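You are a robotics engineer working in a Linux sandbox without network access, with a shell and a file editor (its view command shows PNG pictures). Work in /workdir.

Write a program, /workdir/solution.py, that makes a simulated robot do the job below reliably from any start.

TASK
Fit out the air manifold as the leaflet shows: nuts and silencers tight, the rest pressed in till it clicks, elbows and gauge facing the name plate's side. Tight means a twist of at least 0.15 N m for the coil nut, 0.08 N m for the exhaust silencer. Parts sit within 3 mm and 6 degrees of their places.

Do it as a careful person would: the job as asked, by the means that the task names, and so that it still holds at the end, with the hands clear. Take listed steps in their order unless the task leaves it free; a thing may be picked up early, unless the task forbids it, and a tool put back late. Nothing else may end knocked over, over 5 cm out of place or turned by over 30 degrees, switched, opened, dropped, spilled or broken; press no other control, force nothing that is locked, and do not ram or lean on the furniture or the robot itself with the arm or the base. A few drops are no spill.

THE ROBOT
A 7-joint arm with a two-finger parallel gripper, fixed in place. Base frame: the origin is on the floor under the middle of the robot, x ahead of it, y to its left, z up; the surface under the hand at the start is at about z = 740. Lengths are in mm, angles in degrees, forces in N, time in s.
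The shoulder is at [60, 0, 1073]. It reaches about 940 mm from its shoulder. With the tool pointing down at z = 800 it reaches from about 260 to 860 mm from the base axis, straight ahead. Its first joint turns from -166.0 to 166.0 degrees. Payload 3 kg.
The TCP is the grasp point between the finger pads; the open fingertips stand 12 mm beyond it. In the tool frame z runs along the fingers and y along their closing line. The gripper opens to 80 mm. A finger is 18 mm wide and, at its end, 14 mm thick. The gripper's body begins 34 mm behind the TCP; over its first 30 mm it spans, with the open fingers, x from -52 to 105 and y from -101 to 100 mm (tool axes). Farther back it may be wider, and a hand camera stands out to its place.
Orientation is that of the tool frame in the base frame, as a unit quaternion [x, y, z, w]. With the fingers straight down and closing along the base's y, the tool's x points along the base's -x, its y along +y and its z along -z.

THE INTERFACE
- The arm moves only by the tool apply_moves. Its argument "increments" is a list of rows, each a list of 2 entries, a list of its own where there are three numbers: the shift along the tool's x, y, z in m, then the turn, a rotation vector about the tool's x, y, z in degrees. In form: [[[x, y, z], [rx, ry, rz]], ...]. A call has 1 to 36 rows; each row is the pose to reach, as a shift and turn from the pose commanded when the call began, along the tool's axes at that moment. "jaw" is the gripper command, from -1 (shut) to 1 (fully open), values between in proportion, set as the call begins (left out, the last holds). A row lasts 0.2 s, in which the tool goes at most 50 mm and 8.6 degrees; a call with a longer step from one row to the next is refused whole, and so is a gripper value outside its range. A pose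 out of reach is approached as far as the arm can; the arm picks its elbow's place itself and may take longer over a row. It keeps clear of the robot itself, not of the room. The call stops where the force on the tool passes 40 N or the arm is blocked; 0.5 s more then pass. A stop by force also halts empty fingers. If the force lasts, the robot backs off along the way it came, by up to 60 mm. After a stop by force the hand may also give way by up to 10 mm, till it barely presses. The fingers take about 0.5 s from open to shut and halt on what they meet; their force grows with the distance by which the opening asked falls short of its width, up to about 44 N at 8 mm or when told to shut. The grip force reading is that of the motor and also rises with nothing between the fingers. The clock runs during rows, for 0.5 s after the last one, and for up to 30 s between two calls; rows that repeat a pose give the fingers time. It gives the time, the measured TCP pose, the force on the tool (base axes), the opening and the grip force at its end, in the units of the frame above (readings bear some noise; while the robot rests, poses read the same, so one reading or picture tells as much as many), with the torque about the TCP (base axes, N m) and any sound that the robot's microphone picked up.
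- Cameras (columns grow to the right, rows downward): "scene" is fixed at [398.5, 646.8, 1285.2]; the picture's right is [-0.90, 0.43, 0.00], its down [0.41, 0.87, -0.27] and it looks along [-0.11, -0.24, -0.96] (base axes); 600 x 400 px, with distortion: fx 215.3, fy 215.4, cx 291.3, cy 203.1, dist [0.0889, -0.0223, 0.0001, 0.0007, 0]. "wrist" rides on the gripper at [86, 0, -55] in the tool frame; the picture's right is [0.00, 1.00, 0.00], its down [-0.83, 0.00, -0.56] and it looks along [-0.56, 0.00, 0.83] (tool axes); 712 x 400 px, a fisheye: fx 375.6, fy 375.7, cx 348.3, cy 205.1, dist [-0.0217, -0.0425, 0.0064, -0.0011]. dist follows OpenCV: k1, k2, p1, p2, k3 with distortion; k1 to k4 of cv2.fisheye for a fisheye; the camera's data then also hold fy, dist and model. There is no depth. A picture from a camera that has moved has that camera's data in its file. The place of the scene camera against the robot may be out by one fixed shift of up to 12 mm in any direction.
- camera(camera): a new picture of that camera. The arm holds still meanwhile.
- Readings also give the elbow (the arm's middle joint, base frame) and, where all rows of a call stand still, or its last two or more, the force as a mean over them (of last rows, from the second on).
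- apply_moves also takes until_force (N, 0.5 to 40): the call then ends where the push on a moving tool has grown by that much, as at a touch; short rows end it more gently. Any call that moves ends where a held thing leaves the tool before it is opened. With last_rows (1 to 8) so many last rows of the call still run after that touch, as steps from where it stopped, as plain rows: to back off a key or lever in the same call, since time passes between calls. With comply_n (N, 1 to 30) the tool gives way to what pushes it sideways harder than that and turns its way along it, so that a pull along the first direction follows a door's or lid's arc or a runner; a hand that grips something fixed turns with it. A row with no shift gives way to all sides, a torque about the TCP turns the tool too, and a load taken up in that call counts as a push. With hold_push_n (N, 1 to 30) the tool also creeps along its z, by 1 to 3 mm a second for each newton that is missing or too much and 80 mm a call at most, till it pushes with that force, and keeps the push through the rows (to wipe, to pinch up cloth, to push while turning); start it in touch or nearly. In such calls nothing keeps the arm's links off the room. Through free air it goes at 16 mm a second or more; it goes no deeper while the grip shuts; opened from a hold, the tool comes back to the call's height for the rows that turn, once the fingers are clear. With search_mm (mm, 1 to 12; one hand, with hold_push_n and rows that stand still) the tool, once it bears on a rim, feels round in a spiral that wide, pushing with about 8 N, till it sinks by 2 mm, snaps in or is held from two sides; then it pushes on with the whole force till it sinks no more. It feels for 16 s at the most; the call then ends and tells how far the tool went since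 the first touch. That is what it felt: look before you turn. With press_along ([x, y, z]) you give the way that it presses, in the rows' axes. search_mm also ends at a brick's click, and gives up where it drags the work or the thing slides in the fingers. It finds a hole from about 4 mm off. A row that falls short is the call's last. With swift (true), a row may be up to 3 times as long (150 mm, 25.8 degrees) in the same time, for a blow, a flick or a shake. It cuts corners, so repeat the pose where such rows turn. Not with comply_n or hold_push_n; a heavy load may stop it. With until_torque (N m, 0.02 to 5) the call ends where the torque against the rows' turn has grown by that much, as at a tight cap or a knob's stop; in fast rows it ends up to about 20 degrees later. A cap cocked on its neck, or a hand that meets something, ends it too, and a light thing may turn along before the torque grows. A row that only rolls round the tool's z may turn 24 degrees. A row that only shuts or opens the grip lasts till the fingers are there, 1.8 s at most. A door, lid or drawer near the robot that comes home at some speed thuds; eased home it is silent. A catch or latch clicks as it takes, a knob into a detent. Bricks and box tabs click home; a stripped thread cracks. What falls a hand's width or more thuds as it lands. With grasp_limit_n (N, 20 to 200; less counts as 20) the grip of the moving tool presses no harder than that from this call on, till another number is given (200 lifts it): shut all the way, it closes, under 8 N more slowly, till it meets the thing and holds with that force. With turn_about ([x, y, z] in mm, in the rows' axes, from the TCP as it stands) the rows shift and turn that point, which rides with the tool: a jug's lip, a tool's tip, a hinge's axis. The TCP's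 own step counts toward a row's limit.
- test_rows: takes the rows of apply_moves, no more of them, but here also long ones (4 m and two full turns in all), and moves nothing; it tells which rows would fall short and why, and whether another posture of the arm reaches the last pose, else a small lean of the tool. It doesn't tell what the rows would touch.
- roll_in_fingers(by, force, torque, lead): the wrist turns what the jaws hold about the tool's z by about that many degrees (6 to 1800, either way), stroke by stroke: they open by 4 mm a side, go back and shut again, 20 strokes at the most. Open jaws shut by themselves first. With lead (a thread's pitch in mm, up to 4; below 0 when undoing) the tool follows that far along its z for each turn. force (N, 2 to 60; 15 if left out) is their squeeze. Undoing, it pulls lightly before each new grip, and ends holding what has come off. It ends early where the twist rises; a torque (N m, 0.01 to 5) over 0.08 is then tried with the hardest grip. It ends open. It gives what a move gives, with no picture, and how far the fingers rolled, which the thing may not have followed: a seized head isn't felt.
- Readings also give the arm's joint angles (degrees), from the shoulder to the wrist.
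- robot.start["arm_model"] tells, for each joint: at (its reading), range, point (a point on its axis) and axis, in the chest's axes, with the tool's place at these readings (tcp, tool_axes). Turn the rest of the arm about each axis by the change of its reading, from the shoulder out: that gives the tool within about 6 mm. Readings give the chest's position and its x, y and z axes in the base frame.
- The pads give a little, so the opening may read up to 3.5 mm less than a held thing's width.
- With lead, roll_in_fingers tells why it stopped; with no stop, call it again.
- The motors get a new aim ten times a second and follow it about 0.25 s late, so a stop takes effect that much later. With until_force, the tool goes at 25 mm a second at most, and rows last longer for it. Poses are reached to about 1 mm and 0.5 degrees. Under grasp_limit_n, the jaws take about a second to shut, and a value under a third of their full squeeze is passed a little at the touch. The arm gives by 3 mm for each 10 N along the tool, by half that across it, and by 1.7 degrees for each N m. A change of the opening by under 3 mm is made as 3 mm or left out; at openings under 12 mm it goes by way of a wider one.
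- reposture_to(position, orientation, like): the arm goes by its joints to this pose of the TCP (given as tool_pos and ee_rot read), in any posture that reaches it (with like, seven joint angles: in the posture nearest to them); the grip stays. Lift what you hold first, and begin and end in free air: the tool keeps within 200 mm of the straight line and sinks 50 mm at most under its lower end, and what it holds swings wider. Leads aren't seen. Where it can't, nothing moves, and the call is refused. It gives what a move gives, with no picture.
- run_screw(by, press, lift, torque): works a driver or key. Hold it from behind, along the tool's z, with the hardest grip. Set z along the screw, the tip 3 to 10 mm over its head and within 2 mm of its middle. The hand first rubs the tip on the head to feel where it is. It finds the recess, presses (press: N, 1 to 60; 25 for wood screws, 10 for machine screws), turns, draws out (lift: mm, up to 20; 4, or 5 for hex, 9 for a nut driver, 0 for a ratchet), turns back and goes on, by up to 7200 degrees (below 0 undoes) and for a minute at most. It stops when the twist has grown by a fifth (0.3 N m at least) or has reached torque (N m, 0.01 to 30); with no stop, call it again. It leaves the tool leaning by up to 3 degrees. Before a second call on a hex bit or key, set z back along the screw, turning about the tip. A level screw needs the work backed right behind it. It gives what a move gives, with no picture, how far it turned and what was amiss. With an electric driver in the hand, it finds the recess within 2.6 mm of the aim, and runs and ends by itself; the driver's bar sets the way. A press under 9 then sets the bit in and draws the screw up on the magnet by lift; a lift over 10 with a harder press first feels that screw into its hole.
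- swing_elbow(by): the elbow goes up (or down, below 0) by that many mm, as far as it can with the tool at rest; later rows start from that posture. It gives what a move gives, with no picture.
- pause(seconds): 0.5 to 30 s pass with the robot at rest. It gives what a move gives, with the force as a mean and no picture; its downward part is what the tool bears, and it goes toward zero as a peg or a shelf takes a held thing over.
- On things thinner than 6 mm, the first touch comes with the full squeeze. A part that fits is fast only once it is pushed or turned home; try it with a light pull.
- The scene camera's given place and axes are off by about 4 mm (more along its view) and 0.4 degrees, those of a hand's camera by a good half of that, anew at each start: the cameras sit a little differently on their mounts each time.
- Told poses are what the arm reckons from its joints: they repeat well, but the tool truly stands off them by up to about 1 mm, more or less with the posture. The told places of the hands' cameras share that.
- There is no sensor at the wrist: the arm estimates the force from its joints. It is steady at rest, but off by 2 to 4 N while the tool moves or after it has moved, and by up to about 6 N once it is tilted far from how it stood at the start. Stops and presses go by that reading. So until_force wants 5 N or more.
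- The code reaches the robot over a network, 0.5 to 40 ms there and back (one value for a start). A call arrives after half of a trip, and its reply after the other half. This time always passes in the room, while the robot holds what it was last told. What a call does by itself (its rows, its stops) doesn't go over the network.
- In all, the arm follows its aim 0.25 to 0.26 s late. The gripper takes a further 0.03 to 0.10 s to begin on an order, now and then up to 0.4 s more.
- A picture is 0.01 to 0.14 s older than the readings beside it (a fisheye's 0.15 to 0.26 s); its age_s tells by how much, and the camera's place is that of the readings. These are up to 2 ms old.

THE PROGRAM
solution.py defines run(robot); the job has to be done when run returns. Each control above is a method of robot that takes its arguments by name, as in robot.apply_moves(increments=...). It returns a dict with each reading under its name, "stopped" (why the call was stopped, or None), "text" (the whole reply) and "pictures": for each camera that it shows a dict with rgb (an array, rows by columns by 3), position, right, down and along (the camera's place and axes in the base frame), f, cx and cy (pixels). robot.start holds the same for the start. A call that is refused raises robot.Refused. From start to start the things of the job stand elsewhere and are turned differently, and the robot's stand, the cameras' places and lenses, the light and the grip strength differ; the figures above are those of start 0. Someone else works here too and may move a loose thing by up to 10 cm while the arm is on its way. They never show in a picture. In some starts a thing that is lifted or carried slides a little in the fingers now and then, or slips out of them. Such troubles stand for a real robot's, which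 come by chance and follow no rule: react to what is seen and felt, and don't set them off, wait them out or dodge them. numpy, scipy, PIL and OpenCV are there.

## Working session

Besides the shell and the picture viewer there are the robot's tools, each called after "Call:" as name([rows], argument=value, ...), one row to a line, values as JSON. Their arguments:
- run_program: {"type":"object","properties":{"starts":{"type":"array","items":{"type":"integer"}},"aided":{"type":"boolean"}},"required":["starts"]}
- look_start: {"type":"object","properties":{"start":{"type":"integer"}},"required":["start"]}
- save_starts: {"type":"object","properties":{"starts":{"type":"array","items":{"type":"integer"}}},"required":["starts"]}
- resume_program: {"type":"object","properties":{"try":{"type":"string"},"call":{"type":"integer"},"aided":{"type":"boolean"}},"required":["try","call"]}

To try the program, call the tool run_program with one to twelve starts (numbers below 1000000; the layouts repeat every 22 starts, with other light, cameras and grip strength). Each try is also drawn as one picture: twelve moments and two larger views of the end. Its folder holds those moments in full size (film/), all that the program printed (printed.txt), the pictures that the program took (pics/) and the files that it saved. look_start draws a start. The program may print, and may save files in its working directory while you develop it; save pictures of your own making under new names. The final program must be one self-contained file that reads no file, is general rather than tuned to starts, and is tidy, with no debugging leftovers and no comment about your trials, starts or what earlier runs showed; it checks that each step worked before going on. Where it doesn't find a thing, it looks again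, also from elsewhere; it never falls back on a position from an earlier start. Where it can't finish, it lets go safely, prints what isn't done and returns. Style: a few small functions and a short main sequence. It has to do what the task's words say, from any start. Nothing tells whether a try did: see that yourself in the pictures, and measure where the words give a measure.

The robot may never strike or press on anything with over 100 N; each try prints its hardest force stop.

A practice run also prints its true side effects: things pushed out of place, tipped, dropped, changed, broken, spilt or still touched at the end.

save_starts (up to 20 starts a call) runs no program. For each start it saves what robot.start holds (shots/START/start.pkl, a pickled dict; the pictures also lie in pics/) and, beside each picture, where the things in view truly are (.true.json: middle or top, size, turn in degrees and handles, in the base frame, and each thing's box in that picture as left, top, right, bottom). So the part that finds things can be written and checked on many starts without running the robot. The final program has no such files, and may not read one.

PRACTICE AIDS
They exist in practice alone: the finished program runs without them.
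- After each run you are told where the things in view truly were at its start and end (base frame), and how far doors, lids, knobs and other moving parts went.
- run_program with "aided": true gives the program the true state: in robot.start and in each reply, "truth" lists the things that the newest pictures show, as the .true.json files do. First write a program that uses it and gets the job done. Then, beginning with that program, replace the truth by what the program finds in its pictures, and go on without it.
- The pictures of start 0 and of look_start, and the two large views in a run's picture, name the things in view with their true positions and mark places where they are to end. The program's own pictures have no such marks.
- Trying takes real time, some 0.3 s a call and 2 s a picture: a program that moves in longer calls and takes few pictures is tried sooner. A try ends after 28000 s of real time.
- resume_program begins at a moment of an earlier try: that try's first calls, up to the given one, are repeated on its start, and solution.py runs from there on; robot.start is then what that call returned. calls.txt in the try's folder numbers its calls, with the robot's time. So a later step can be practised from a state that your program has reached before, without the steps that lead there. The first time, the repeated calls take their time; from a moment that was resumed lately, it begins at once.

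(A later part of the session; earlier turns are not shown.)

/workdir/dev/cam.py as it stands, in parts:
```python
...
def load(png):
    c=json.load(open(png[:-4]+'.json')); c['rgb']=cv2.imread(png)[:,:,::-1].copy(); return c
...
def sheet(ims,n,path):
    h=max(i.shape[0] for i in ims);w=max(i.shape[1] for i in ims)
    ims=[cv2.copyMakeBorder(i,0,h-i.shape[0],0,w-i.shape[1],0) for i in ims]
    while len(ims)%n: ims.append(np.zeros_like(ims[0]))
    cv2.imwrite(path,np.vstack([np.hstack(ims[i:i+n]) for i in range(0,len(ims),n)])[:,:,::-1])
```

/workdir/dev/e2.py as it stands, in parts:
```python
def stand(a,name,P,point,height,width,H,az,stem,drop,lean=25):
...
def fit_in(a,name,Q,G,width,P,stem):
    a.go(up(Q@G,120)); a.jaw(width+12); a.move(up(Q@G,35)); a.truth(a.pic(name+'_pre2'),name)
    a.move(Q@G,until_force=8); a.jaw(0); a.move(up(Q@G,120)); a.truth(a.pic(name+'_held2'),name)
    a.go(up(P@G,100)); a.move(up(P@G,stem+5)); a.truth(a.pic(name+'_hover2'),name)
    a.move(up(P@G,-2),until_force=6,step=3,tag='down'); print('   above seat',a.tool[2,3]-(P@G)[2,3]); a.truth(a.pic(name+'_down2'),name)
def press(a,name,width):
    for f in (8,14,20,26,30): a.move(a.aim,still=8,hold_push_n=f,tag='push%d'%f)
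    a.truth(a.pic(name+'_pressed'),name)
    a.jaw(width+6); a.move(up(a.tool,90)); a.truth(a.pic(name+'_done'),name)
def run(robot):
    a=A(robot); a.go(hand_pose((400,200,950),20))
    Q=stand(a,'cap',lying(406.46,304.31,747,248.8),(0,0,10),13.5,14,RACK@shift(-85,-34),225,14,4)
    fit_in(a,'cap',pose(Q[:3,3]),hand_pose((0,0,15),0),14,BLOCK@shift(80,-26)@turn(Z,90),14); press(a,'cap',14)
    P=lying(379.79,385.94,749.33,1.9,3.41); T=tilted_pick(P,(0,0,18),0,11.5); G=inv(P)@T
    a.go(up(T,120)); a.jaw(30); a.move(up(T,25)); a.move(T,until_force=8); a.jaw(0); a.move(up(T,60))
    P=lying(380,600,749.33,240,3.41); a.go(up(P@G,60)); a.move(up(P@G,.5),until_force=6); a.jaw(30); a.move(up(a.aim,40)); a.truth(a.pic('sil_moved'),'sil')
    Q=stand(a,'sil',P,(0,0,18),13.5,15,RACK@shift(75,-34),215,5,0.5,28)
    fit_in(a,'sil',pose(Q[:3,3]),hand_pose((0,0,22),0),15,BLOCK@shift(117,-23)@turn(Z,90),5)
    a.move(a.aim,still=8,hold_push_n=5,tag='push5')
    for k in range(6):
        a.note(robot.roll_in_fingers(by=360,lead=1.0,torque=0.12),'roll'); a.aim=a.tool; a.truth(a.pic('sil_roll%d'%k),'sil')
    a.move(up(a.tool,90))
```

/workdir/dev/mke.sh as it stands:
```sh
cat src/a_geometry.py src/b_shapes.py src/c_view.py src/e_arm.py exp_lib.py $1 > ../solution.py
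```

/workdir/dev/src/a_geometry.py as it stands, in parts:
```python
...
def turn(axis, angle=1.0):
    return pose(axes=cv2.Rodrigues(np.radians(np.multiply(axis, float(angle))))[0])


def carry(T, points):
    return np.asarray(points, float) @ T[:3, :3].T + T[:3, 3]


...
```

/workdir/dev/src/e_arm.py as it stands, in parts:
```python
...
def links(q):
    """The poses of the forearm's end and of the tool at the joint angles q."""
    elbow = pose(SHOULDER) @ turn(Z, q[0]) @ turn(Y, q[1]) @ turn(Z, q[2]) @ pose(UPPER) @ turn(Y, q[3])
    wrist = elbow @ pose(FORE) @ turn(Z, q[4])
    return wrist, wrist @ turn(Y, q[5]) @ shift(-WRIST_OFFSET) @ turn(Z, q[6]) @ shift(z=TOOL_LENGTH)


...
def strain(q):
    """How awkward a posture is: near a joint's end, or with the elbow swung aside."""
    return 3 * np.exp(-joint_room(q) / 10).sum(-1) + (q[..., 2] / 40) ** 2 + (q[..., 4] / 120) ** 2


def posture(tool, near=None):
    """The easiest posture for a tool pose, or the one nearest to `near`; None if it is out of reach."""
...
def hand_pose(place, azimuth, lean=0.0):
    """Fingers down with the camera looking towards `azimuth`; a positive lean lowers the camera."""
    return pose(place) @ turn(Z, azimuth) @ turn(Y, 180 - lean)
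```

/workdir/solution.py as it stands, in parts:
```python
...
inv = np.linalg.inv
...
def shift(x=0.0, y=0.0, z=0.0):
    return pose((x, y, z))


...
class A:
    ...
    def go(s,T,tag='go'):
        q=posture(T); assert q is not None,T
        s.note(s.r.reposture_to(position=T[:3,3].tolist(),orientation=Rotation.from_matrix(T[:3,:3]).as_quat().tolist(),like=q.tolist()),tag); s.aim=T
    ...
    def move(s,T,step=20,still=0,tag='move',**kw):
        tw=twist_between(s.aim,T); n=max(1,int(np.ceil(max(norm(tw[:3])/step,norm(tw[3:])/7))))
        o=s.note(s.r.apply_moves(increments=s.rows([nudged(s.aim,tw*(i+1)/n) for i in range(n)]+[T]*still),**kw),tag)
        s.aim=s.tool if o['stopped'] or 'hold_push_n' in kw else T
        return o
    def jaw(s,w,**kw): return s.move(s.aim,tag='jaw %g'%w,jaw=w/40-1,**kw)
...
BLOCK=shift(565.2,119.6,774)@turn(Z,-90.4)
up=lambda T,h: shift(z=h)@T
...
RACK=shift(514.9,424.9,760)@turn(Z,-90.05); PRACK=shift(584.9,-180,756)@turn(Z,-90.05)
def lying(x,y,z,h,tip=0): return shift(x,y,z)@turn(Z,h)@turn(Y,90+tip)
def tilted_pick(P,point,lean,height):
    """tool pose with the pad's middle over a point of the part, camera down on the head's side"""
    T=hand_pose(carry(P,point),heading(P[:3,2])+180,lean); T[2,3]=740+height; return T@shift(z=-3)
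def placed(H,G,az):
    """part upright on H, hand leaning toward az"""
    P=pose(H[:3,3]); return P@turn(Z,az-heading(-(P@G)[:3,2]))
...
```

```bash
cd /workdir/dev; cat > t_map.py <<'E'
for f in ('a_geometry','b_shapes','c_view','e_arm'): exec(open(f'src/{f}.py').read())
np.set_printoptions(precision=0,suppress=True,linewidth=200)
def clear(q):
    w,_=links(q); return min(carry(w,[(0,0,0),(0,-80,0)])[:,2]-55-740)
for lean,z in ((-65,776),(-60,776),(40,776),(25,756),(-50,756)):
    print('lean',lean,'  rows r, columns = direction the hand leans to (180 = to robot) 0..345')
    for r in range(300,900,50):
        s=''
        for d in range(0,181,15):
            T=hand_pose((60+r,0,z),d if lean<0 else d+180,lean); q=posture(T)
            s+='      .   ' if q is None else '%4d(%4.1f)'%(clear(q),strain(q))
        print(r,s)
E
python t_map.py
```

```text
lean -65   rows r, columns = direction the hand leans to (180 = to robot) 0..345
300  148( 0.0) 148( 0.0) 147( 0.1) 147( 0.1) 147( 0.2) 147( 0.3) 147( 0.5) 148( 0.8) 144( 1.3) 137( 2.0) 129( 3.1)  29( 4.3)  74( 4.6)
350  148( 0.0) 148( 0.0) 147( 0.0) 147( 0.1) 146( 0.1) 146( 0.2) 147( 0.4) 147( 0.6) 148( 1.1) 144( 1.5) 138( 2.4) 128( 4.0)  83( 5.1)
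400  148( 0.0) 147( 0.0) 147( 0.0) 146( 0.1) 145( 0.1) 145( 0.2) 145( 0.3) 146( 0.5) 147( 0.9) 148( 1.3) 145( 1.9) 135( 3.7)  87( 6.2)
450  148( 0.0) 147( 0.0) 146( 0.0) 145( 0.1) 143( 0.1) 143( 0.2) 144( 0.3) 145( 0.5) 146( 0.8) 147( 1.1) 148( 1.7) 141( 3.5)      .   
500  148( 0.1) 147( 0.1) 145( 0.1) 143( 0.1) 141( 0.1) 141( 0.2) 141( 0.3) 143( 0.5) 145( 0.7) 146( 1.0) 147( 1.6) 145( 3.4)      .   
550  148( 0.7) 146( 0.5) 143( 0.2) 141( 0.2) 138( 0.2) 138( 0.2) 138( 0.3) 140( 0.4) 142( 0.7) 145( 1.0) 147( 1.5) 148( 3.3)      .   
600       .         .         .    136( 0.6) 135( 0.2) 134( 0.2) 135( 0.3) 136( 0.4) 139( 0.8) 143( 0.9) 146( 1.4) 148( 3.2)      .   
650       .         .         .         .    126( 1.2) 128( 0.3) 130( 0.3) 133( 0.4) 136( 0.7) 140( 0.9) 144( 1.4) 147( 3.0)      .   
700       .         .         .         .         .    117( 1.5) 123( 0.4) 126( 0.4) 130( 0.7) 136( 0.8) 141( 1.3) 146( 2.7)      .   
750       .         .         .         .         .         .    110( 1.4) 118( 0.5) 123( 0.6) 130( 0.8) 138( 1.2) 145( 2.4)      .   
800       .         .         .         .         .         .         .    103( 1.6) 114( 0.7) 121( 0.8) 131( 1.1) 141( 2.0)      .   
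850       .         .         .         .         .         .         .         .         .    107( 1.0) 118( 1.1) 131( 1.7) -10( 2.4)
lean -60   rows r, columns = direction the hand leans to (180 = to robot) 0..345
300  160( 0.0) 160( 0.0) 160( 0.1) 159( 0.1) 159( 0.2) 159( 0.3) 160( 0.6) 160( 0.9) 159( 1.5) 154( 2.2) 148( 3.3)  50( 4.9)  83( 5.5)
350  160( 0.0) 160( 0.0) 159( 0.0) 159( 0.1) 159( 0.1) 159( 0.3) 159( 0.4) 160( 0.7) 160( 1.1) 160( 1.6) 155( 2.4) 148( 4.4)  92( 6.8)
400  160( 0.0) 160( 0.0) 159( 0.0) 158( 0.1) 157( 0.1) 157( 0.2) 158( 0.3) 159( 0.6) 159( 0.9) 160( 1.3) 160( 2.0) 155( 3.9)      .   
450  160( 0.0) 160( 0.0) 159( 0.0) 157( 0.1) 156( 0.1) 156( 0.2) 156( 0.3) 157( 0.5) 158( 0.8) 159( 1.1) 160( 1.7) 159( 3.7)      .   
500  160( 0.1) 159( 0.1) 158( 0.1) 156( 0.1) 154( 0.1) 153( 0.2) 154( 0.3) 155( 0.5) 156( 0.7) 158( 1.0) 159( 1.6) 160( 3.5)      .   
550  160( 0.2) 159( 0.2) 156( 0.1) 154( 0.1) 151( 0.1) 151( 0.2) 151( 0.3) 152( 0.4) 154( 0.8) 156( 1.0) 159( 1.5) 160( 3.3)      .   
600       .         .         .    151( 0.3) 148( 0.2) 147( 0.2) 146( 0.3) 148( 0.4) 151( 0.7) 154( 0.9) 157( 1.4) 159( 3.1)      .   
650       .         .         .         .    142( 0.5) 142( 0.3) 142( 0.3) 144( 0.4) 146( 0.6) 151( 0.8) 155( 1.3) 158( 2.8)      .   
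700       .         .         .         .         .    134( 0.7) 136( 0.3) 138( 0.4) 141( 0.6) 146( 0.8) 152( 1.2) 156( 2.4)      .   
750       .         .         .         .         .         .    126( 0.9) 130( 0.4) 134( 0.5) 140( 0.7) 146( 1.1) 153( 2.0)      .   
800       .         .         .         .         .         .         .    117( 1.2) 124( 0.6) 130( 0.7) 138( 1.0) 148( 1.6) 122( 5.0)
850       .         .         .         .         .         .         .         .         .    114( 0.9) 121( 1.0) 130( 1.4)   9( 1.5)
lean 40   rows r, columns = direction the hand leans to (180 = to robot) 0..345
300  195( 0.3) 196( 0.4) 195( 0.5) 195( 0.7) 195( 0.9) 195( 1.2) 195( 1.4) 195( 1.8) 195( 2.1) 195( 2.6) 196( 3.3) 196( 5.6)      .   
350  194( 0.2) 196( 0.3) 195( 0.4) 195( 0.6) 194( 0.9) 194( 1.1) 193( 1.4) 194( 1.7) 194( 1.8) 195( 2.1) 195( 2.6) 195( 4.6)      .   
400  194( 0.2) 196( 0.3) 195( 0.4) 195( 0.7) 194( 1.0) 193( 1.3) 192( 1.7) 192( 2.0) 193( 2.0) 194( 2.0) 195( 2.3) 195( 4.0)  92( 6.1)
450  194( 0.2) 196( 0.3) 195( 0.5) 194( 0.8) 193( 1.2) 193( 1.7) 191( 2.2) 131( 2.3) 107( 2.0)  93( 2.2) 195( 2.2) 194( 3.6) 108( 5.1)
500  194( 0.2) 195( 0.3) 195( 0.5) 194( 0.9) 193( 1.4) 192( 2.1) 146( 2.5) 136( 2.2) 114( 2.0)  86( 1.7) 194( 2.3) 194( 3.3) 122( 4.2)
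550  194( 0.2) 195( 0.3) 195( 0.6) 194( 1.1) 192( 1.8) 191( 2.8) 148( 2.4) 140( 2.1) 123( 1.9)  89( 1.6)  89( 2.2) 194( 3.2) 125( 3.4)
600  194( 0.2) 195( 0.4) 194( 0.8) 193( 1.4) 192( 2.4) 155( 2.9) 150( 2.3) 144( 1.9) 132( 1.8)  98( 1.6)  84( 1.5)  85( 2.5) 125( 2.7)
650       .    195( 1.4) 193( 1.4) 192( 2.2) 190( 3.5) 157( 2.9) 152( 2.1) 147( 1.8) 140( 1.6) 113( 1.5)  83( 1.1)  83( 1.4)  83( 1.7)
700       .         .         .         .    163( 6.2) 159( 3.0) 155( 2.0) 150( 1.5) 145( 1.3) 134( 1.3)  88( 1.1)  83( 0.8)  83( 0.9)
750       .         .         .         .         .         .    157( 1.9) 152( 1.3) 147( 1.0) 143( 0.9) 133( 0.9)  83( 0.6)  83( 0.5)
800       .         .         .         .         .         .         .    151( 1.2) 146( 0.7) 141( 0.6) 133( 0.5) 116( 0.4)  83( 0.3)
850       .         .         .         .         .         .         .         .         .    131( 0.7) 120( 0.5) 100( 0.4)  83( 0.3)
lean 25   rows r, columns = direction the hand leans to (180 = to robot) 0..345
300  184( 0.6) 185( 0.7) 185( 0.8) 185( 0.9) 185( 1.2) 185( 1.4) 184( 1.6) 111( 1.8) 185( 2.0) 185( 2.2) 185( 2.8) 184( 4.7) 132( 5.2)
350  183( 0.3) 185( 0.4) 185( 0.6) 185( 0.8) 184( 1.1) 184( 1.4) 183( 1.8) 128( 2.0) 115( 1.7) 184( 2.2) 185( 2.5) 184( 3.9) 139( 3.9)
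400  183( 0.2) 185( 0.3) 185( 0.5) 185( 0.8) 184( 1.2) 183( 1.7) 146( 1.9) 135( 1.7) 117( 1.4) 115( 1.7) 185( 2.4) 117( 3.2) 141( 3.0)
450  183( 0.2) 185( 0.3) 185( 0.5) 184( 0.9) 184( 1.4) 153( 2.1) 149( 1.7) 141( 1.5) 124( 1.4) 112( 1.1) 113( 1.6) 112( 2.4) 138( 2.2)
500  183( 0.2) 185( 0.3) 185( 0.6) 184( 1.0) 183( 1.6) 155( 2.0) 151( 1.6) 146( 1.3) 133( 1.2) 115( 1.0) 111( 0.9) 111( 1.3) 111( 1.4)
550  183( 0.2) 185( 0.3) 185( 0.6) 184( 1.2) 183( 2.0) 156( 1.9) 153( 1.4) 149( 1.1) 143( 1.0) 122( 0.9) 111( 0.7) 111( 0.7) 111( 0.8)
600  184( 0.2) 185( 0.4) 185( 0.7) 184( 1.4) 183( 2.5) 156( 1.9) 154( 1.3) 151( 0.9) 147( 0.8) 142( 0.7) 115( 0.6) 111( 0.4) 111( 0.4)
650  184( 0.2) 185( 0.5) 184( 0.9) 183( 1.8) 161( 3.1) 158( 1.9) 155( 1.2) 151( 0.8) 149( 0.5) 145( 0.4) 138( 0.4) 113( 0.3) 111( 0.2)
700  185( 0.9) 185( 1.0) 183( 1.5) 182( 2.8) 163( 3.6) 159( 1.9) 155( 1.1) 152( 0.6) 147( 0.4) 142( 0.3) 134( 0.2) 118( 0.2) 111( 0.1)
750       .         .         .         .         .    161( 2.2) 156( 1.0) 151( 0.5) 146( 0.3) 138( 0.2) 128( 0.2) 117( 0.1) 111( 0.1)
800       .         .         .         .         .         .         .    150( 0.8) 143( 0.4) 135( 0.2) 125( 0.2) 115( 0.1) 111( 0.1)
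850       .         .         .         .         .         .         .         .         .         .    121( 0.8) 114( 0.5) 111( 0.5)
lean -50   rows r, columns = direction the hand leans to (180 = to robot) 0..345
300  161( 0.1) 161( 0.1) 161( 0.1) 160( 0.2) 160( 0.3) 160( 0.4) 161( 0.7) 161( 1.1) 160( 1.5) 157( 2.1) 153( 3.0) 149( 5.3)      .   
350  161( 0.0) 161( 0.0) 160( 0.1) 160( 0.1) 159( 0.2) 159( 0.3) 160( 0.5) 160( 0.8) 161( 1.1) 161( 1.6) 159( 2.3) 158( 4.5)      .   
400  161( 0.0) 161( 0.0) 160( 0.0) 159( 0.1) 158( 0.1) 158( 0.2) 158( 0.4) 159( 0.6) 160( 0.9) 160( 1.3) 161( 1.9) 161( 4.1)      .   
450  161( 0.0) 161( 0.0) 159( 0.0) 158( 0.1) 157( 0.1) 156( 0.2) 156( 0.3) 157( 0.5) 158( 0.8) 159( 1.1) 160( 1.7) 160( 3.7)      .   
500  161( 0.0) 160( 0.0) 159( 0.0) 157( 0.1) 156( 0.1) 154( 0.2) 154( 0.3) 155( 0.5) 156( 0.7) 158( 1.0) 159( 1.5) 159( 3.3)      .   
550  161( 0.1) 160( 0.1) 158( 0.1) 156( 0.1) 154( 0.1) 152( 0.2) 151( 0.3) 152( 0.4) 153( 0.8) 156( 0.9) 158( 1.4) 158( 2.9)      .   
600  161( 0.6) 160( 0.4) 157( 0.2) 154( 0.1) 151( 0.1) 149( 0.2) 147( 0.2) 148( 0.4) 149( 0.6) 153( 0.8) 155( 1.3) 156( 2.5) 120( 5.8)
650       .         .         .    149( 1.0) 147( 0.3) 144( 0.2) 143( 0.2) 143( 0.3) 144( 0.5) 147( 0.8) 152( 1.1) 153( 2.1) 124( 4.7)
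700       .         .         .         .         .    140( 0.4) 138( 0.3) 137( 0.3) 139( 0.5) 141( 0.7) 146( 1.0) 150( 1.7) 127( 3.7)
750       .         .         .         .         .         .    129( 0.6) 130( 0.4) 130( 0.4) 132( 0.6) 138( 0.9) 144( 1.4)  27( 2.1)
800       .         .         .         .         .         .         .    118( 1.0) 120( 0.5) 121( 0.5) 123( 0.8) 127( 1.1)  27( 1.1)
850       .         .         .         .         .         .         .         .         .    104( 0.8) 102( 0.8)  91( 0.9)  29( 0.7)
```

```bash
cd /workdir/dev; sed -i 's/RACK@shift(-85,-34),225/RACK@shift(-85,-34),150/; s/RACK@shift(75,-34),215/RACK@shift(75,-34),170/' e2.py; sh mke.sh e2.py
```

```text
(no output)
```

Call:
run_program(starts=[2], aided=true)

```text
start 2: the program ran to its end; ended at 272 s after 120 calls; force stops 0; side effects: none; picture: runs/011_start2/film.png
truly, at the start (base frame, mm): manifold block middle [565.0, 120.0, 777.0], turned -90.0 degrees; solenoid coil middle [320.0, 65.0, 756.0], turned -126.0 degrees; solenoid coil middle [360.0, -35.0, 756.0], turned -135.0 degrees; solenoid coil middle [419.0, -296.0, 756.0], turned 28.0 degrees; coil nut middle [477.0, 201.0, 746.0], turned 42.0 degrees; coil plug middle [743.0, -155.0, 753.0], turned -57.0 degrees; elbow fitting middle [331.0, 451.0, 747.0], turned -144.0 degrees; blanking cap middle [717.0, 446.0, 747.0], turned 129.0 degrees; coil nut middle [478.0, 141.0, 746.0], turned 112.0 degrees; coil plug middle [400.0, 85.0, 753.0], turned 44.0 degrees; elbow fitting middle [623.0, 316.0, 747.0], turned -129.0 degrees; blanking cap middle [286.0, 261.0, 747.0], turned -65.0 degrees; coil nut middle [662.0, -372.0, 746.0], turned -178.0 degrees; coil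 plug middle [348.0, -138.0, 753.0], turned -117.0 degrees; elbow fitting middle [690.0, 525.0, 747.0], turned 53.0 degrees; blanking cap middle [406.0, 303.0, 747.0], turned 68.0 degrees
truly, at the end (base frame, mm): manifold block middle [565.0, 120.0, 777.0], turned -90.0 degrees; solenoid coil middle [320.0, 65.0, 756.0], turned -126.0 degrees; solenoid coil middle [360.0, -35.0, 756.0], turned -135.0 degrees; solenoid coil middle [419.0, -296.0, 756.0], turned 28.0 degrees; coil nut middle [477.0, 201.0, 746.0], turned 42.0 degrees; coil plug middle [743.0, -155.0, 753.0], turned -57.0 degrees; elbow fitting middle [331.0, 451.0, 747.0], turned -144.0 degrees; blanking cap middle [717.0, 446.0, 747.0], turned 129.0 degrees; coil nut middle [478.0, 141.0, 746.0], turned 112.0 degrees; coil plug middle [400.0, 85.0, 753.0], turned 44.0 degrees; elbow fitting middle [623.0, 316.0, 747.0], turned -129.0 degrees; blanking cap middle [286.0, 261.0, 747.0], turned -65.0 degrees; coil nut middle [662.0, -372.0, 746.0], turned -178.0 degrees; coil plug middle [348.0, -138.0, 753.0], turned -117.0 degrees; elbow fitting middle [690.0, 525.0, 747.0], turned 53.0 degrees; blanking cap middle [539.0, 40.0, 775.0], turned 152.0 degrees
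3, 349.7, 817.0] F [-0.9, 0.1, 1.2] T [0.08, -0.14, 0.05] gap 28.0 0.1 joints allow a turn about the tool's z of: [120.0, -290.0]
   truth []
move t 115.9 [480.9, 349.8, 782.4] F [-0.2, 0.4, 1.4] T [-0.01, -0.18, -0.07] gap 28.0 0.2 joints allow a turn about the tool's z of: [120.0, -290.0]
jaw 0 t 116.8 [480.9, 349.8, 782.4] F [-0.1, 0.4, 1.5] T [-0.01, -0.18, -0.07] gap 14.0 40.1 joints allow a turn about the tool's z of: [120.0, -290.0]
move t 118.5 [480.3, 350.2, 901.6] F [-2.3, -0.4, -0.3] T [0.09, -0.33, -0.09] gap 14.0 39.6 joints allow a turn about the tool's z of: [80.0, -290.0]
   truth []
go t 122.2 [541.3, 3.9, 896.0] F [0.1, -0.1, -1.6] T [0.11, -0.05, 0.02] gap 14.0 40.2 
move t 124.5 [541.1, 2.7, 805.8] F [-1.2, -0.6, -0.4] T [0.05, -0.16, -0.04] gap 14.0 40.0 joints allow a turn about the tool's z of: [160.0, -250.0]
   truth []
down t 126.7 [541.2, 2.9, 800.3] F [-1.1, -1.8, 0.4] T [0.23, -0.16, -0.1] gap 13.7 40.1 joints allow a turn about the tool's z of: [160.0, -250.0] | stopped in row 4: the force on the tool changed by as much as was asked; the commanded pose now lies on the row's line, as far along as the tool got
   above seat 4.2999999999999545
   truth []
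push5 t 130.1 [541.3, 2.9, 800.3] F [-3.6, -1.6, 7.2] T [0.25, -0.12, -0.11] gap 13.7 40.2 joints allow a turn about the tool's z of: [160.0, -250.0]
roll t 156.3 [541.3, 2.8, 799.0] F [0.9, -0.8, -0.3] T [0.2, -0.02, -0.04] gap 23.2 0.0 fingers rolled: 360.0 | strokes: 4
   truth []
roll t 184.1 [541.9, 2.7, 798.6] F [-0.2, 0.3, -0.2] T [-0.01, -0.13, -0.16] gap 24.4 0.0 fingers rolled: 360.0 | strokes: 4
   truth []
roll t 211.7 [541.2, 2.7, 798.7] F [-0.8, 0.3, 0.9] T [-0.07, -0.16, -0.06] gap 24.4 0.1 fingers rolled: 360.0 | strokes: 4
   truth []
roll t 246.1 [541.5, 2.7, 798.4] F [0.3, 0.8, -0.6] T [-0.03, -0.12, -0.03] gap 24.4 0.1 fingers rolled: 323.0 | strokes: 5 | stopped: the twist at the wrist rose to the torque asked for
   truth []
roll t 257.8 [542.0, 2.8, 798.3] F [-1.3, 0.0, 0.5] T [0.03, -0.19, -0.04] gap 24.4 0.1 fingers rolled: 2.0 | strokes: 2 | stopped: the twist at the wrist rose to the torque asked for
   truth []
roll t 269.7 [542.3, 2.7, 798.3] F [-0.2, -0.2, 1.0] T [0.01, -0.11, -0.05] gap 24.4 0.1 fingers rolled: 2.0 | strokes: 2 | stopped: the twist at the wrist rose to the torque asked for
   truth []
move t 272.2 [541.6, 2.3, 888.5] F [-0.2, -0.7, -0.1] T [0.19, -0.08, -0.01] gap 24.4 0.1 joints allow a turn about the tool's z of: [110.0, -220.0]
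```

```bash
cd /workdir; cat > dev/pr.sh <<'E'
sed 's/joints allow a turn[^]]*]//; s/: the force on the tool changed.*/ FORCE/' /workdir/runs/$1/printed.txt | cut -c1-${2:-240}
E
sh dev/pr.sh 011_start2 | sed -n '9,60p'; cd dev; python -c "
from cam import *
ims=[pickle.load(open(f'../runs/011_start2/{n}.pkl','rb'))['pictures']['wrist']['rgb'][100:,150:562] for n in 'cap_pre cap_held cap_hover cap_down cap_stood cap_pre2 cap_held2 cap_hover2 cap_pressed cap_done sil_pre sil_held sil_hover sil_down sil_stood sil_pre2 sil_held2 sil_hover2 sil_down2 sil_roll5'.split()]
sheet(ims,5,'/tmp/a.png')"
```

```text
   truth [([406.0, 304.0, 867.0], 147.0, 90)]
(array([ 70.6,  55.9,  -6.5,  88.4, -65.8,  69.8, -39. ]), array([307.9, 545.9, 920.7]))
go t 18.1 [473.3, 515.0, 911.0] F [6.6, -0.7, 1.8] T [0.32, 0.52, -0.47] gap 12.6 39.9 
move t 20.0 [472.7, 514.6, 790.3] F [3.1, 0.9, 1.7] T [0.3, 0.4, -0.45] gap 12.6 40.1 
   truth [([481.0, 510.0, 780.0], 150.0, 0)]
down t 22.5 [472.8, 514.5, 774.9] F [2.5, -1.6, 1.6] T [0.32, 0.49, -0.08] gap 12.6 39.9 
   truth [([481.0, 510.0, 765.0], 150.0, 0)]
jaw 24 t 24.5 [472.8, 514.5, 775.1] F [2.5, -1.6, 1.6] T [0.33, 0.48, -0.07] gap 23.8 0.0 
move t 26.0 [472.6, 514.5, 875.3] F [5.0, -0.5, 1.3] T [0.43, 0.59, -0.44] gap 23.8 0.0 
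   truth []
go t 29.9 [481.3, 509.9, 895.4] F [-1.3, 0.6, -0.5] T [0.06, -0.17, -0.15] gap 23.8 0.0 
jaw 26 t 31.2 [481.2, 509.9, 895.5] F [-1.5, 0.5, -0.5] T [0.07, -0.19, -0.15] gap 26.6 0.0 
move t 32.7 [480.9, 510.8, 810.0] F [1.7, -2.4, 1.2] T [0.32, 0.07, -0.08] gap 26.6 0.0 
   truth [([481.0, 510.0, 761.0], 150.0, 0)]
move t 35.6 [480.7, 510.1, 775.0] F [-1.1, 1.3, 1.4] T [-0.14, -0.19, -0.11] gap 26.6 0.0 
jaw 0 t 36.5 [480.7, 510.1, 775.1] F [-1.1, 1.4, 1.6] T [-0.15, -0.2, -0.1] gap 12.6 40.0 
move t 38.2 [480.9, 510.3, 895.0] F [0.7, -0.4, 0.1] T [0.12, -0.18, -0.15] gap 12.6 40.4 
   truth [([481.0, 510.0, 881.0], 151.0, 0)]
go t 42.0 [538.9, 40.7, 889.1] F [-0.6, -0.7, -0.4] T [0.17, -0.08, -0.02] gap 12.6 40.4 
move t 44.3 [539.1, 39.6, 808.2] F [-0.8, -1.0, 0.6] T [0.02, -0.1, -0.11] gap 12.6 40.3 
   truth [([539.0, 40.0, 794.0], 150.0, 0)]
down t 47.4 [538.9, 39.8, 790.6] F [-0.7, -0.3, 1.0] T [0.17, -0.19, -0.06] gap 12.6 40.2  | stopped in row 7 FORCE
   above seat 1.6000000000000227
   truth [([539.0, 40.0, 776.0], 150.0, 0)]
push8 t 50.7 [539.1, 39.8, 790.5] F [-3.1, -0.6, 8.1] T [0.16, -0.16, -0.05] gap 12.6 40.0 
push14 t 53.0 [539.2, 39.8, 790.2] F [-5.2, -0.8, 13.2] T [0.15, -0.14, -0.05] gap 12.6 40.3 
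push20 t 55.3 [539.3, 39.7, 789.7] F [-7.0, -0.9, 19.5] T [0.17, -0.11, -0.05] gap 12.6 40.0 
push26 t 57.6 [538.9, 39.8, 788.8] F [-10.2, -0.8, 24.8] T [0.05, -0.1, -0.03] gap 12.9 39.9  | heard: snap
push30 t 60.0 [538.9, 39.8, 788.6] F [-12.1, -0.8, 29.8] T [0.0, -0.12, -0.01] gap 12.9 40.0 
   truth [([539.0, 40.0, 775.0], 152.0, 1)]
jaw 20 t 62.3 [538.9, 39.8, 788.5] F [-0.4, 0.2, 0.3] T [0.05, -0.16, 0.04] gap 19.9 0.1 
move t 63.8 [539.3, 39.3, 866.9] F [0.3, -0.1, -1.6] T [0.08, -0.12, -0.15] gap 19.9 0.1 
   truth []
go t 68.8 [397.6, 386.3, 874.7] F [-0.5, -0.4, -0.6] T [0.07, -0.23, -0.1] gap 19.9 0.1 
jaw 30 t 69.7 [397.7, 386.3, 874.7] F [-0.4, -0.4, -0.6] T [0.06, -0.22, -0.11] gap 30.0 0.1 
move t 71.2 [397.9, 386.1, 779.8] F [-0.5, 0.4, 0.0] T [0.03, -0.1, 0.0] gap 30.0 0.1 
move t 72.7 [398.0, 386.4, 754.9] F [0.1, -0.7, 2.0] T [0.12, -0.09, -0.05] gap 30.0 0.0 
jaw 0 t 73.6 [398.0, 386.2, 754.7] F [0.0, -0.9, 1.9] T [0.13, -0.09, -0.06] gap 13.7 40.0 
move t 74.7 [397.4, 385.5, 814.6] F [0.0, 0.0, -1.3] T [-0.02, -0.07, -0.14] gap 13.7 40.2 
go t 78.6 [370.5, 584.2, 814.2] F [-0.2, 0.5, 0.8] T [0.02, -0.05, -0.01] gap 13.7 40.4 
move t 81.5 [371.1, 584.2, 754.7] F [-0.9, -0.7, 0.1] T [0.11, -0.11, -0.01] gap 13.7 39.8 
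jaw 30 t 82.6 [371.1, 584.2, 754.7] F [0.3, -0.1, -0.4] T [0.08, 0.01, -0.03] gap 29.7 0.0 
move t 83.5 [371.1, 584.0, 795.2] F [-0.8, 0.5, 0.4] T [0.1, -0.09, -0.12] gap 29.7 0.0 
   truth []
go t 86.1 [370.4, 583.4, 876.6] F [0.1, 0.4, 1.2] T [-0.02, -0.2, -0.18] gap 29.7 0.1 
jaw 27 t 86.8 [370.3, 583.4, 876.5] F [-0.1, 0.8, 1.3] T [-0.04, -0.2, -0.19] gap 26.9 0.2 
move t 88.3 [370.1, 583.5, 781.9] F [0.5, -1.3, 1.4] T [0.15, -0.12, 0.05] gap 26.9 0.0 
move t 90.8 [369.9, 583.2, 756.4] F [-0.7, 0.7, 1.9] T [-0.08, -0.21, 0.17] gap 26.9 0.1 
jaw 0 t 91.8 [369.9, 583.1, 756.3] F [-0.6, 0.5, 2.0] T [-0.08, -0.21, 0.18] gap 17.9 39.7 
move t 93.5 [369.9, 582.5, 875.9] F [1.3, -0.2, 0.0] T [0.0, -0.03, 0.01] gap 17.9 40.0 
   truth []
(array([  56.3,   34.7,   -2.4,  128.7, -107.4,   58. ,  -17. ]), array([317.6, 352.6, 941.6]))
```

View /tmp/a.png

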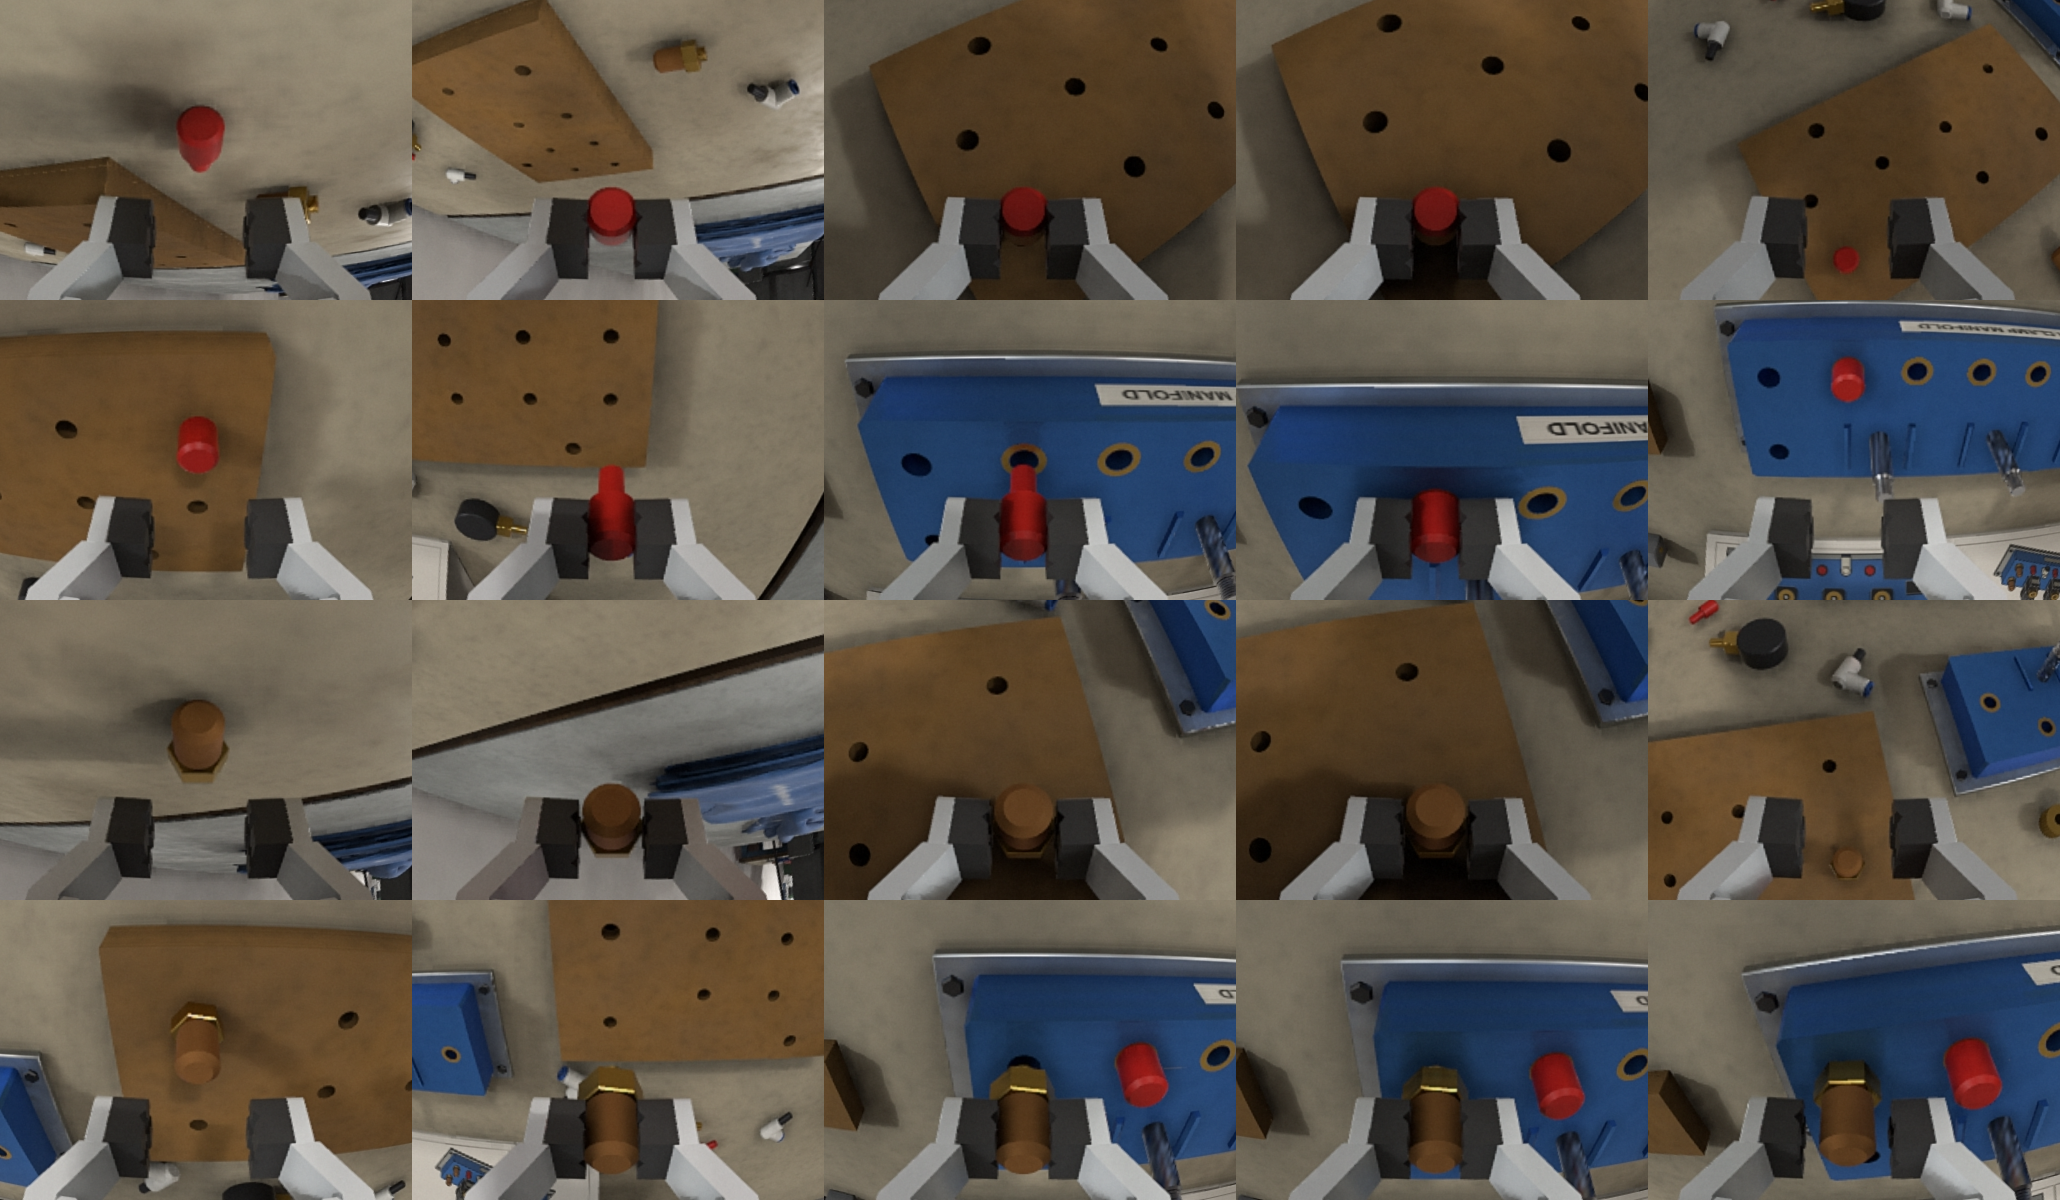

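```bash
cd /workdir/dev
python - <<'E'
s=open('e2.py').read()
s=s[:s.index('def run')]+'''def run(robot):
    a=A(robot)
    a.go(hand_pose((426,-309,900),27.7-90)); a.jaw(40)
    C=shift(426.25,-308.96,740)@turn(Z,27.73); G=hand_pose((0,0,24),-90)
    a.go(up(C@G,40)); a.move(C@G,until_force=8); a.jaw(0); a.move(up(C@G,140))
    P=BLOCK@shift(0,14,0); a.go(up(P@G,110)); a.move(up(P@G,48)); a.move(up(P@G,-3),until_force=6,tag='down'); a.jaw(38); a.move(up(a.tool,100))
    Q=stand(a,'plug',lying(340.56,-137.48,753,24.41),(0,2.5,13),15,31,PRACK@shift(62,0),-110,8,1)
    fit_in(a,'plug',Q,hand_pose((0,0,24),-90),26,BLOCK@shift(0,45,14),8); press(a,'plug',26)
    Q=stand(a,'elbow',lying(340.54,451.5,747,125.86),(0,-8,16),13.5,30,RACK@shift(-85,-34),150,14,3)
    fit_in(a,'elbow',Q,hand_pose((0,-3,21),90),14,BLOCK@shift(-16,-26),14); press(a,'elbow',14)
    Q=stand(a,'gauge',lying(670.23,420.56,750,-103.28),(0,0,33),14,41,RACK@shift(-85,-34),150,14,2)
    fit_in(a,'gauge',Q,hand_pose((0,0,38),90),20,BLOCK@shift(-117,0)@turn(Z,-90),14); press(a,'gauge',20)
'''
open('e3.py','w').write(s)
E
cat > chk.py <<'E'
exec(open('../solution.py').read())
for P,pt,h,H,az in ((lying(340.56,-137.48,753,24.41),(0,2.5,13),15,PRACK@shift(62,0),-110),(lying(340.54,451.5,747,125.86),(0,-8,16),13.5,RACK@shift(-85,-34),150),(lying(670.23,420.56,750,-103.28),(0,0,33),14,RACK@shift(-85,-34),150)):
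    T=tilted_pick(P,pt,25,h); G=inv(P)@T; Q=placed(H,G,az); print(posture(T),carry(T,(110,0,-52)),posture(Q@G),carry(Q@G,(-52,0,-47)))
E
sh mke.sh e3.py; python chk.py
```

```text
[ -31.4   18.1    9.8  153.2  -39.7   33.6 -188. ] [463.3 -79.  758.4] [-45.1  50.7   4.3  97.9  56.4  77.3  31. ] [ 558.8 -306.3  743. ]
[115.6  56.  -50.  115.   29.9  44.4 104. ] [265.6 568.8 756.9] [ 69.5  53.9  -5.   91.  -67.2  70.4 -38. ] [413.1 539.9 750. ]
[ 27.1  51.3   6.1  94.3  38.5  21.3 -81. ] [634.4 268.8 757.4] [ 70.1  52.7  -6.1  90.4 -66.2  70.4 -40. ] [419.2 545.6 767. ]
```

```bash
cd /workdir/dev; sed -i 's/-110,8,1)/-110,8,3)/' e3.py; sh mke.sh e3.py
```

```text
(no output)
```

Call:
run_program(starts=[2], aided=true)

```text
start 2: the program ran to its end; ended at 210 s after 158 calls; force stops 0; side effects: none; picture: runs/012_start2/film.png
truly, at the start (base frame, mm): manifold block middle [565.0, 120.0, 777.0], turned -90.0 degrees; solenoid coil middle [320.0, 65.0, 756.0], turned -126.0 degrees; solenoid coil middle [360.0, -35.0, 756.0], turned -135.0 degrees; solenoid coil middle [419.0, -296.0, 756.0], turned 28.0 degrees; coil nut middle [477.0, 201.0, 746.0], turned 42.0 degrees; coil plug middle [743.0, -155.0, 753.0], turned -57.0 degrees; elbow fitting middle [331.0, 451.0, 747.0], turned -144.0 degrees; blanking cap middle [717.0, 446.0, 747.0], turned 129.0 degrees; coil nut middle [478.0, 141.0, 746.0], turned 112.0 degrees; coil plug middle [400.0, 85.0, 753.0], turned 44.0 degrees; elbow fitting middle [623.0, 316.0, 747.0], turned -129.0 degrees; blanking cap middle [286.0, 261.0, 747.0], turned -65.0 degrees; coil nut middle [662.0, -372.0, 746.0], turned -178.0 degrees; coil plug middle [348.0, -138.0, 753.0], turned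 -117.0 degrees; elbow fitting middle [690.0, 525.0, 747.0], turned 53.0 degrees; blanking cap middle [406.0, 303.0, 747.0], turned 68.0 degrees
truly, at the end (base frame, mm): manifold block middle [565.0, 120.0, 777.0], turned -90.0 degrees; solenoid coil middle [320.0, 65.0, 756.0], turned -126.0 degrees; solenoid coil middle [360.0, -35.0, 756.0], turned -135.0 degrees; solenoid coil middle [595.0, 120.0, 790.0], turned -91.0 degrees; coil nut middle [477.0, 201.0, 746.0], turned 42.0 degrees; elbow fitting middle [342.0, 454.0, 747.0], turned -150.0 degrees; blanking cap middle [717.0, 446.0, 747.0], turned 129.0 degrees; coil nut middle [478.0, 141.0, 746.0], turned 112.0 degrees; coil plug middle [400.0, 85.0, 753.0], turned 44.0 degrees; elbow fitting middle [623.0, 316.0, 747.0], turned -129.0 degrees; blanking cap middle [286.0, 261.0, 747.0], turned -65.0 degrees; elbow fitting middle [690.0, 525.0, 747.0], turned 53.0 degrees; blanking cap middle [406.0, 303.0, 747.0], turned 68.0 degrees; pressure gauge middle [565.0, 237.0, 794.0], turned -91.0 degrees; exhaust silencer middle [426.0, 156.0, 748.0], turned 111.0 degrees; exhaust silencer middle [391.0, 386.0, 748.0], turned 2.0 degrees
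 -0.71] gap 50.7 0.1 joints allow a turn about the tool's z of: [170.0, -160.0]
   truth []
go t 175.3 [480.6, 510.6, 917.5] F [-2.7, -0.2, -0.9] T [0.08, -0.39, -0.07] gap 50.7 0.1 
jaw 32 t 176.2 [480.8, 509.9, 917.9] F [-0.9, 0.5, -0.5] T [-0.04, -0.07, 0.06] gap 31.9 0.0 joints allow a turn about the tool's z of: [160.0, -230.0]
move t 177.7 [480.7, 510.4, 833.5] F [-0.2, 0.6, 0.6] T [0.06, -0.1, -0.09] gap 31.9 0.1 joints allow a turn about the tool's z of: [160.0, -230.0]
   truth []
move t 180.6 [480.9, 509.7, 798.2] F [0.1, -0.2, 2.1] T [0.08, -0.12, -0.03] gap 31.9 0.2 joints allow a turn about the tool's z of: [160.0, -230.0]
jaw 0 t 181.6 [480.9, 509.7, 797.9] F [0.2, -0.1, 2.1] T [0.09, -0.14, -0.05] gap 19.9 39.6 joints allow a turn about the tool's z of: [160.0, -230.0]
move t 183.3 [480.6, 509.7, 917.3] F [-0.5, -1.5, -0.8] T [0.2, -0.05, -0.05] gap 19.9 40.5 joints allow a turn about the tool's z of: [160.0, -230.0]
   truth []
go t 187.8 [565.7, 237.1, 911.8] F [-1.0, 0.1, 0.4] T [0.01, -0.07, 0.0] gap 19.9 39.9 
move t 189.3 [566.2, 236.3, 831.4] F [0.6, 0.6, 0.7] T [0.04, -0.03, -0.09] gap 19.9 40.2 joints allow a turn about the tool's z of: [40.0, -360.0]
   truth []
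down t 192.2 [565.7, 236.8, 811.1] F [-1.1, 1.2, 2.3] T [-0.09, -0.02, 0.01] gap 19.9 39.9 joints allow a turn about the tool's z of: [40.0, -360.0]
   above seat -0.8999999999999773
   truth []
push8 t 195.6 [565.4, 236.8, 810.6] F [-5.0, 0.3, 8.8] T [-0.04, 0.18, 0.04] gap 19.9 40.4 joints allow a turn about the tool's z of: [40.0, -360.0]
push14 t 197.9 [565.6, 236.9, 810.5] F [-5.8, 0.1, 12.3] T [-0.06, 0.17, 0.04] gap 19.9 40.1 joints allow a turn about the tool's z of: [40.0, -360.0]
push20 t 200.2 [565.7, 236.5, 799.3] F [-7.9, -3.2, 19.9] T [-0.02, -0.15, -0.04] gap 20.2 40.4 joints allow a turn about the tool's z of: [40.0, -360.0]
push26 t 202.5 [565.2, 236.9, 798.5] F [-12.7, -1.6, 25.0] T [-0.2, -0.09, -0.13] gap 20.2 39.6 joints allow a turn about the tool's z of: [40.0, -360.0] | heard: snap
push30 t 204.8 [565.3, 236.9, 798.4] F [-14.4, -2.2, 29.6] T [-0.19, -0.07, -0.17] gap 20.2 40.4 joints allow a turn about the tool's z of: [40.0, -360.0]
   truth []
jaw 26 t 207.6 [565.3, 236.9, 798.3] F [-1.0, 1.8, 0.2] T [-0.11, -0.26, -0.04] gap 26.0 0.1 joints allow a turn about the tool's z of: [40.0, -360.0]
move t 209.3 [565.9, 236.9, 876.5] F [-0.5, -1.7, 0.2] T [0.28, 0.0, -0.06] gap 26.0 0.1 joints allow a turn about the tool's z of: [40.0, -360.0]
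   truth []
```

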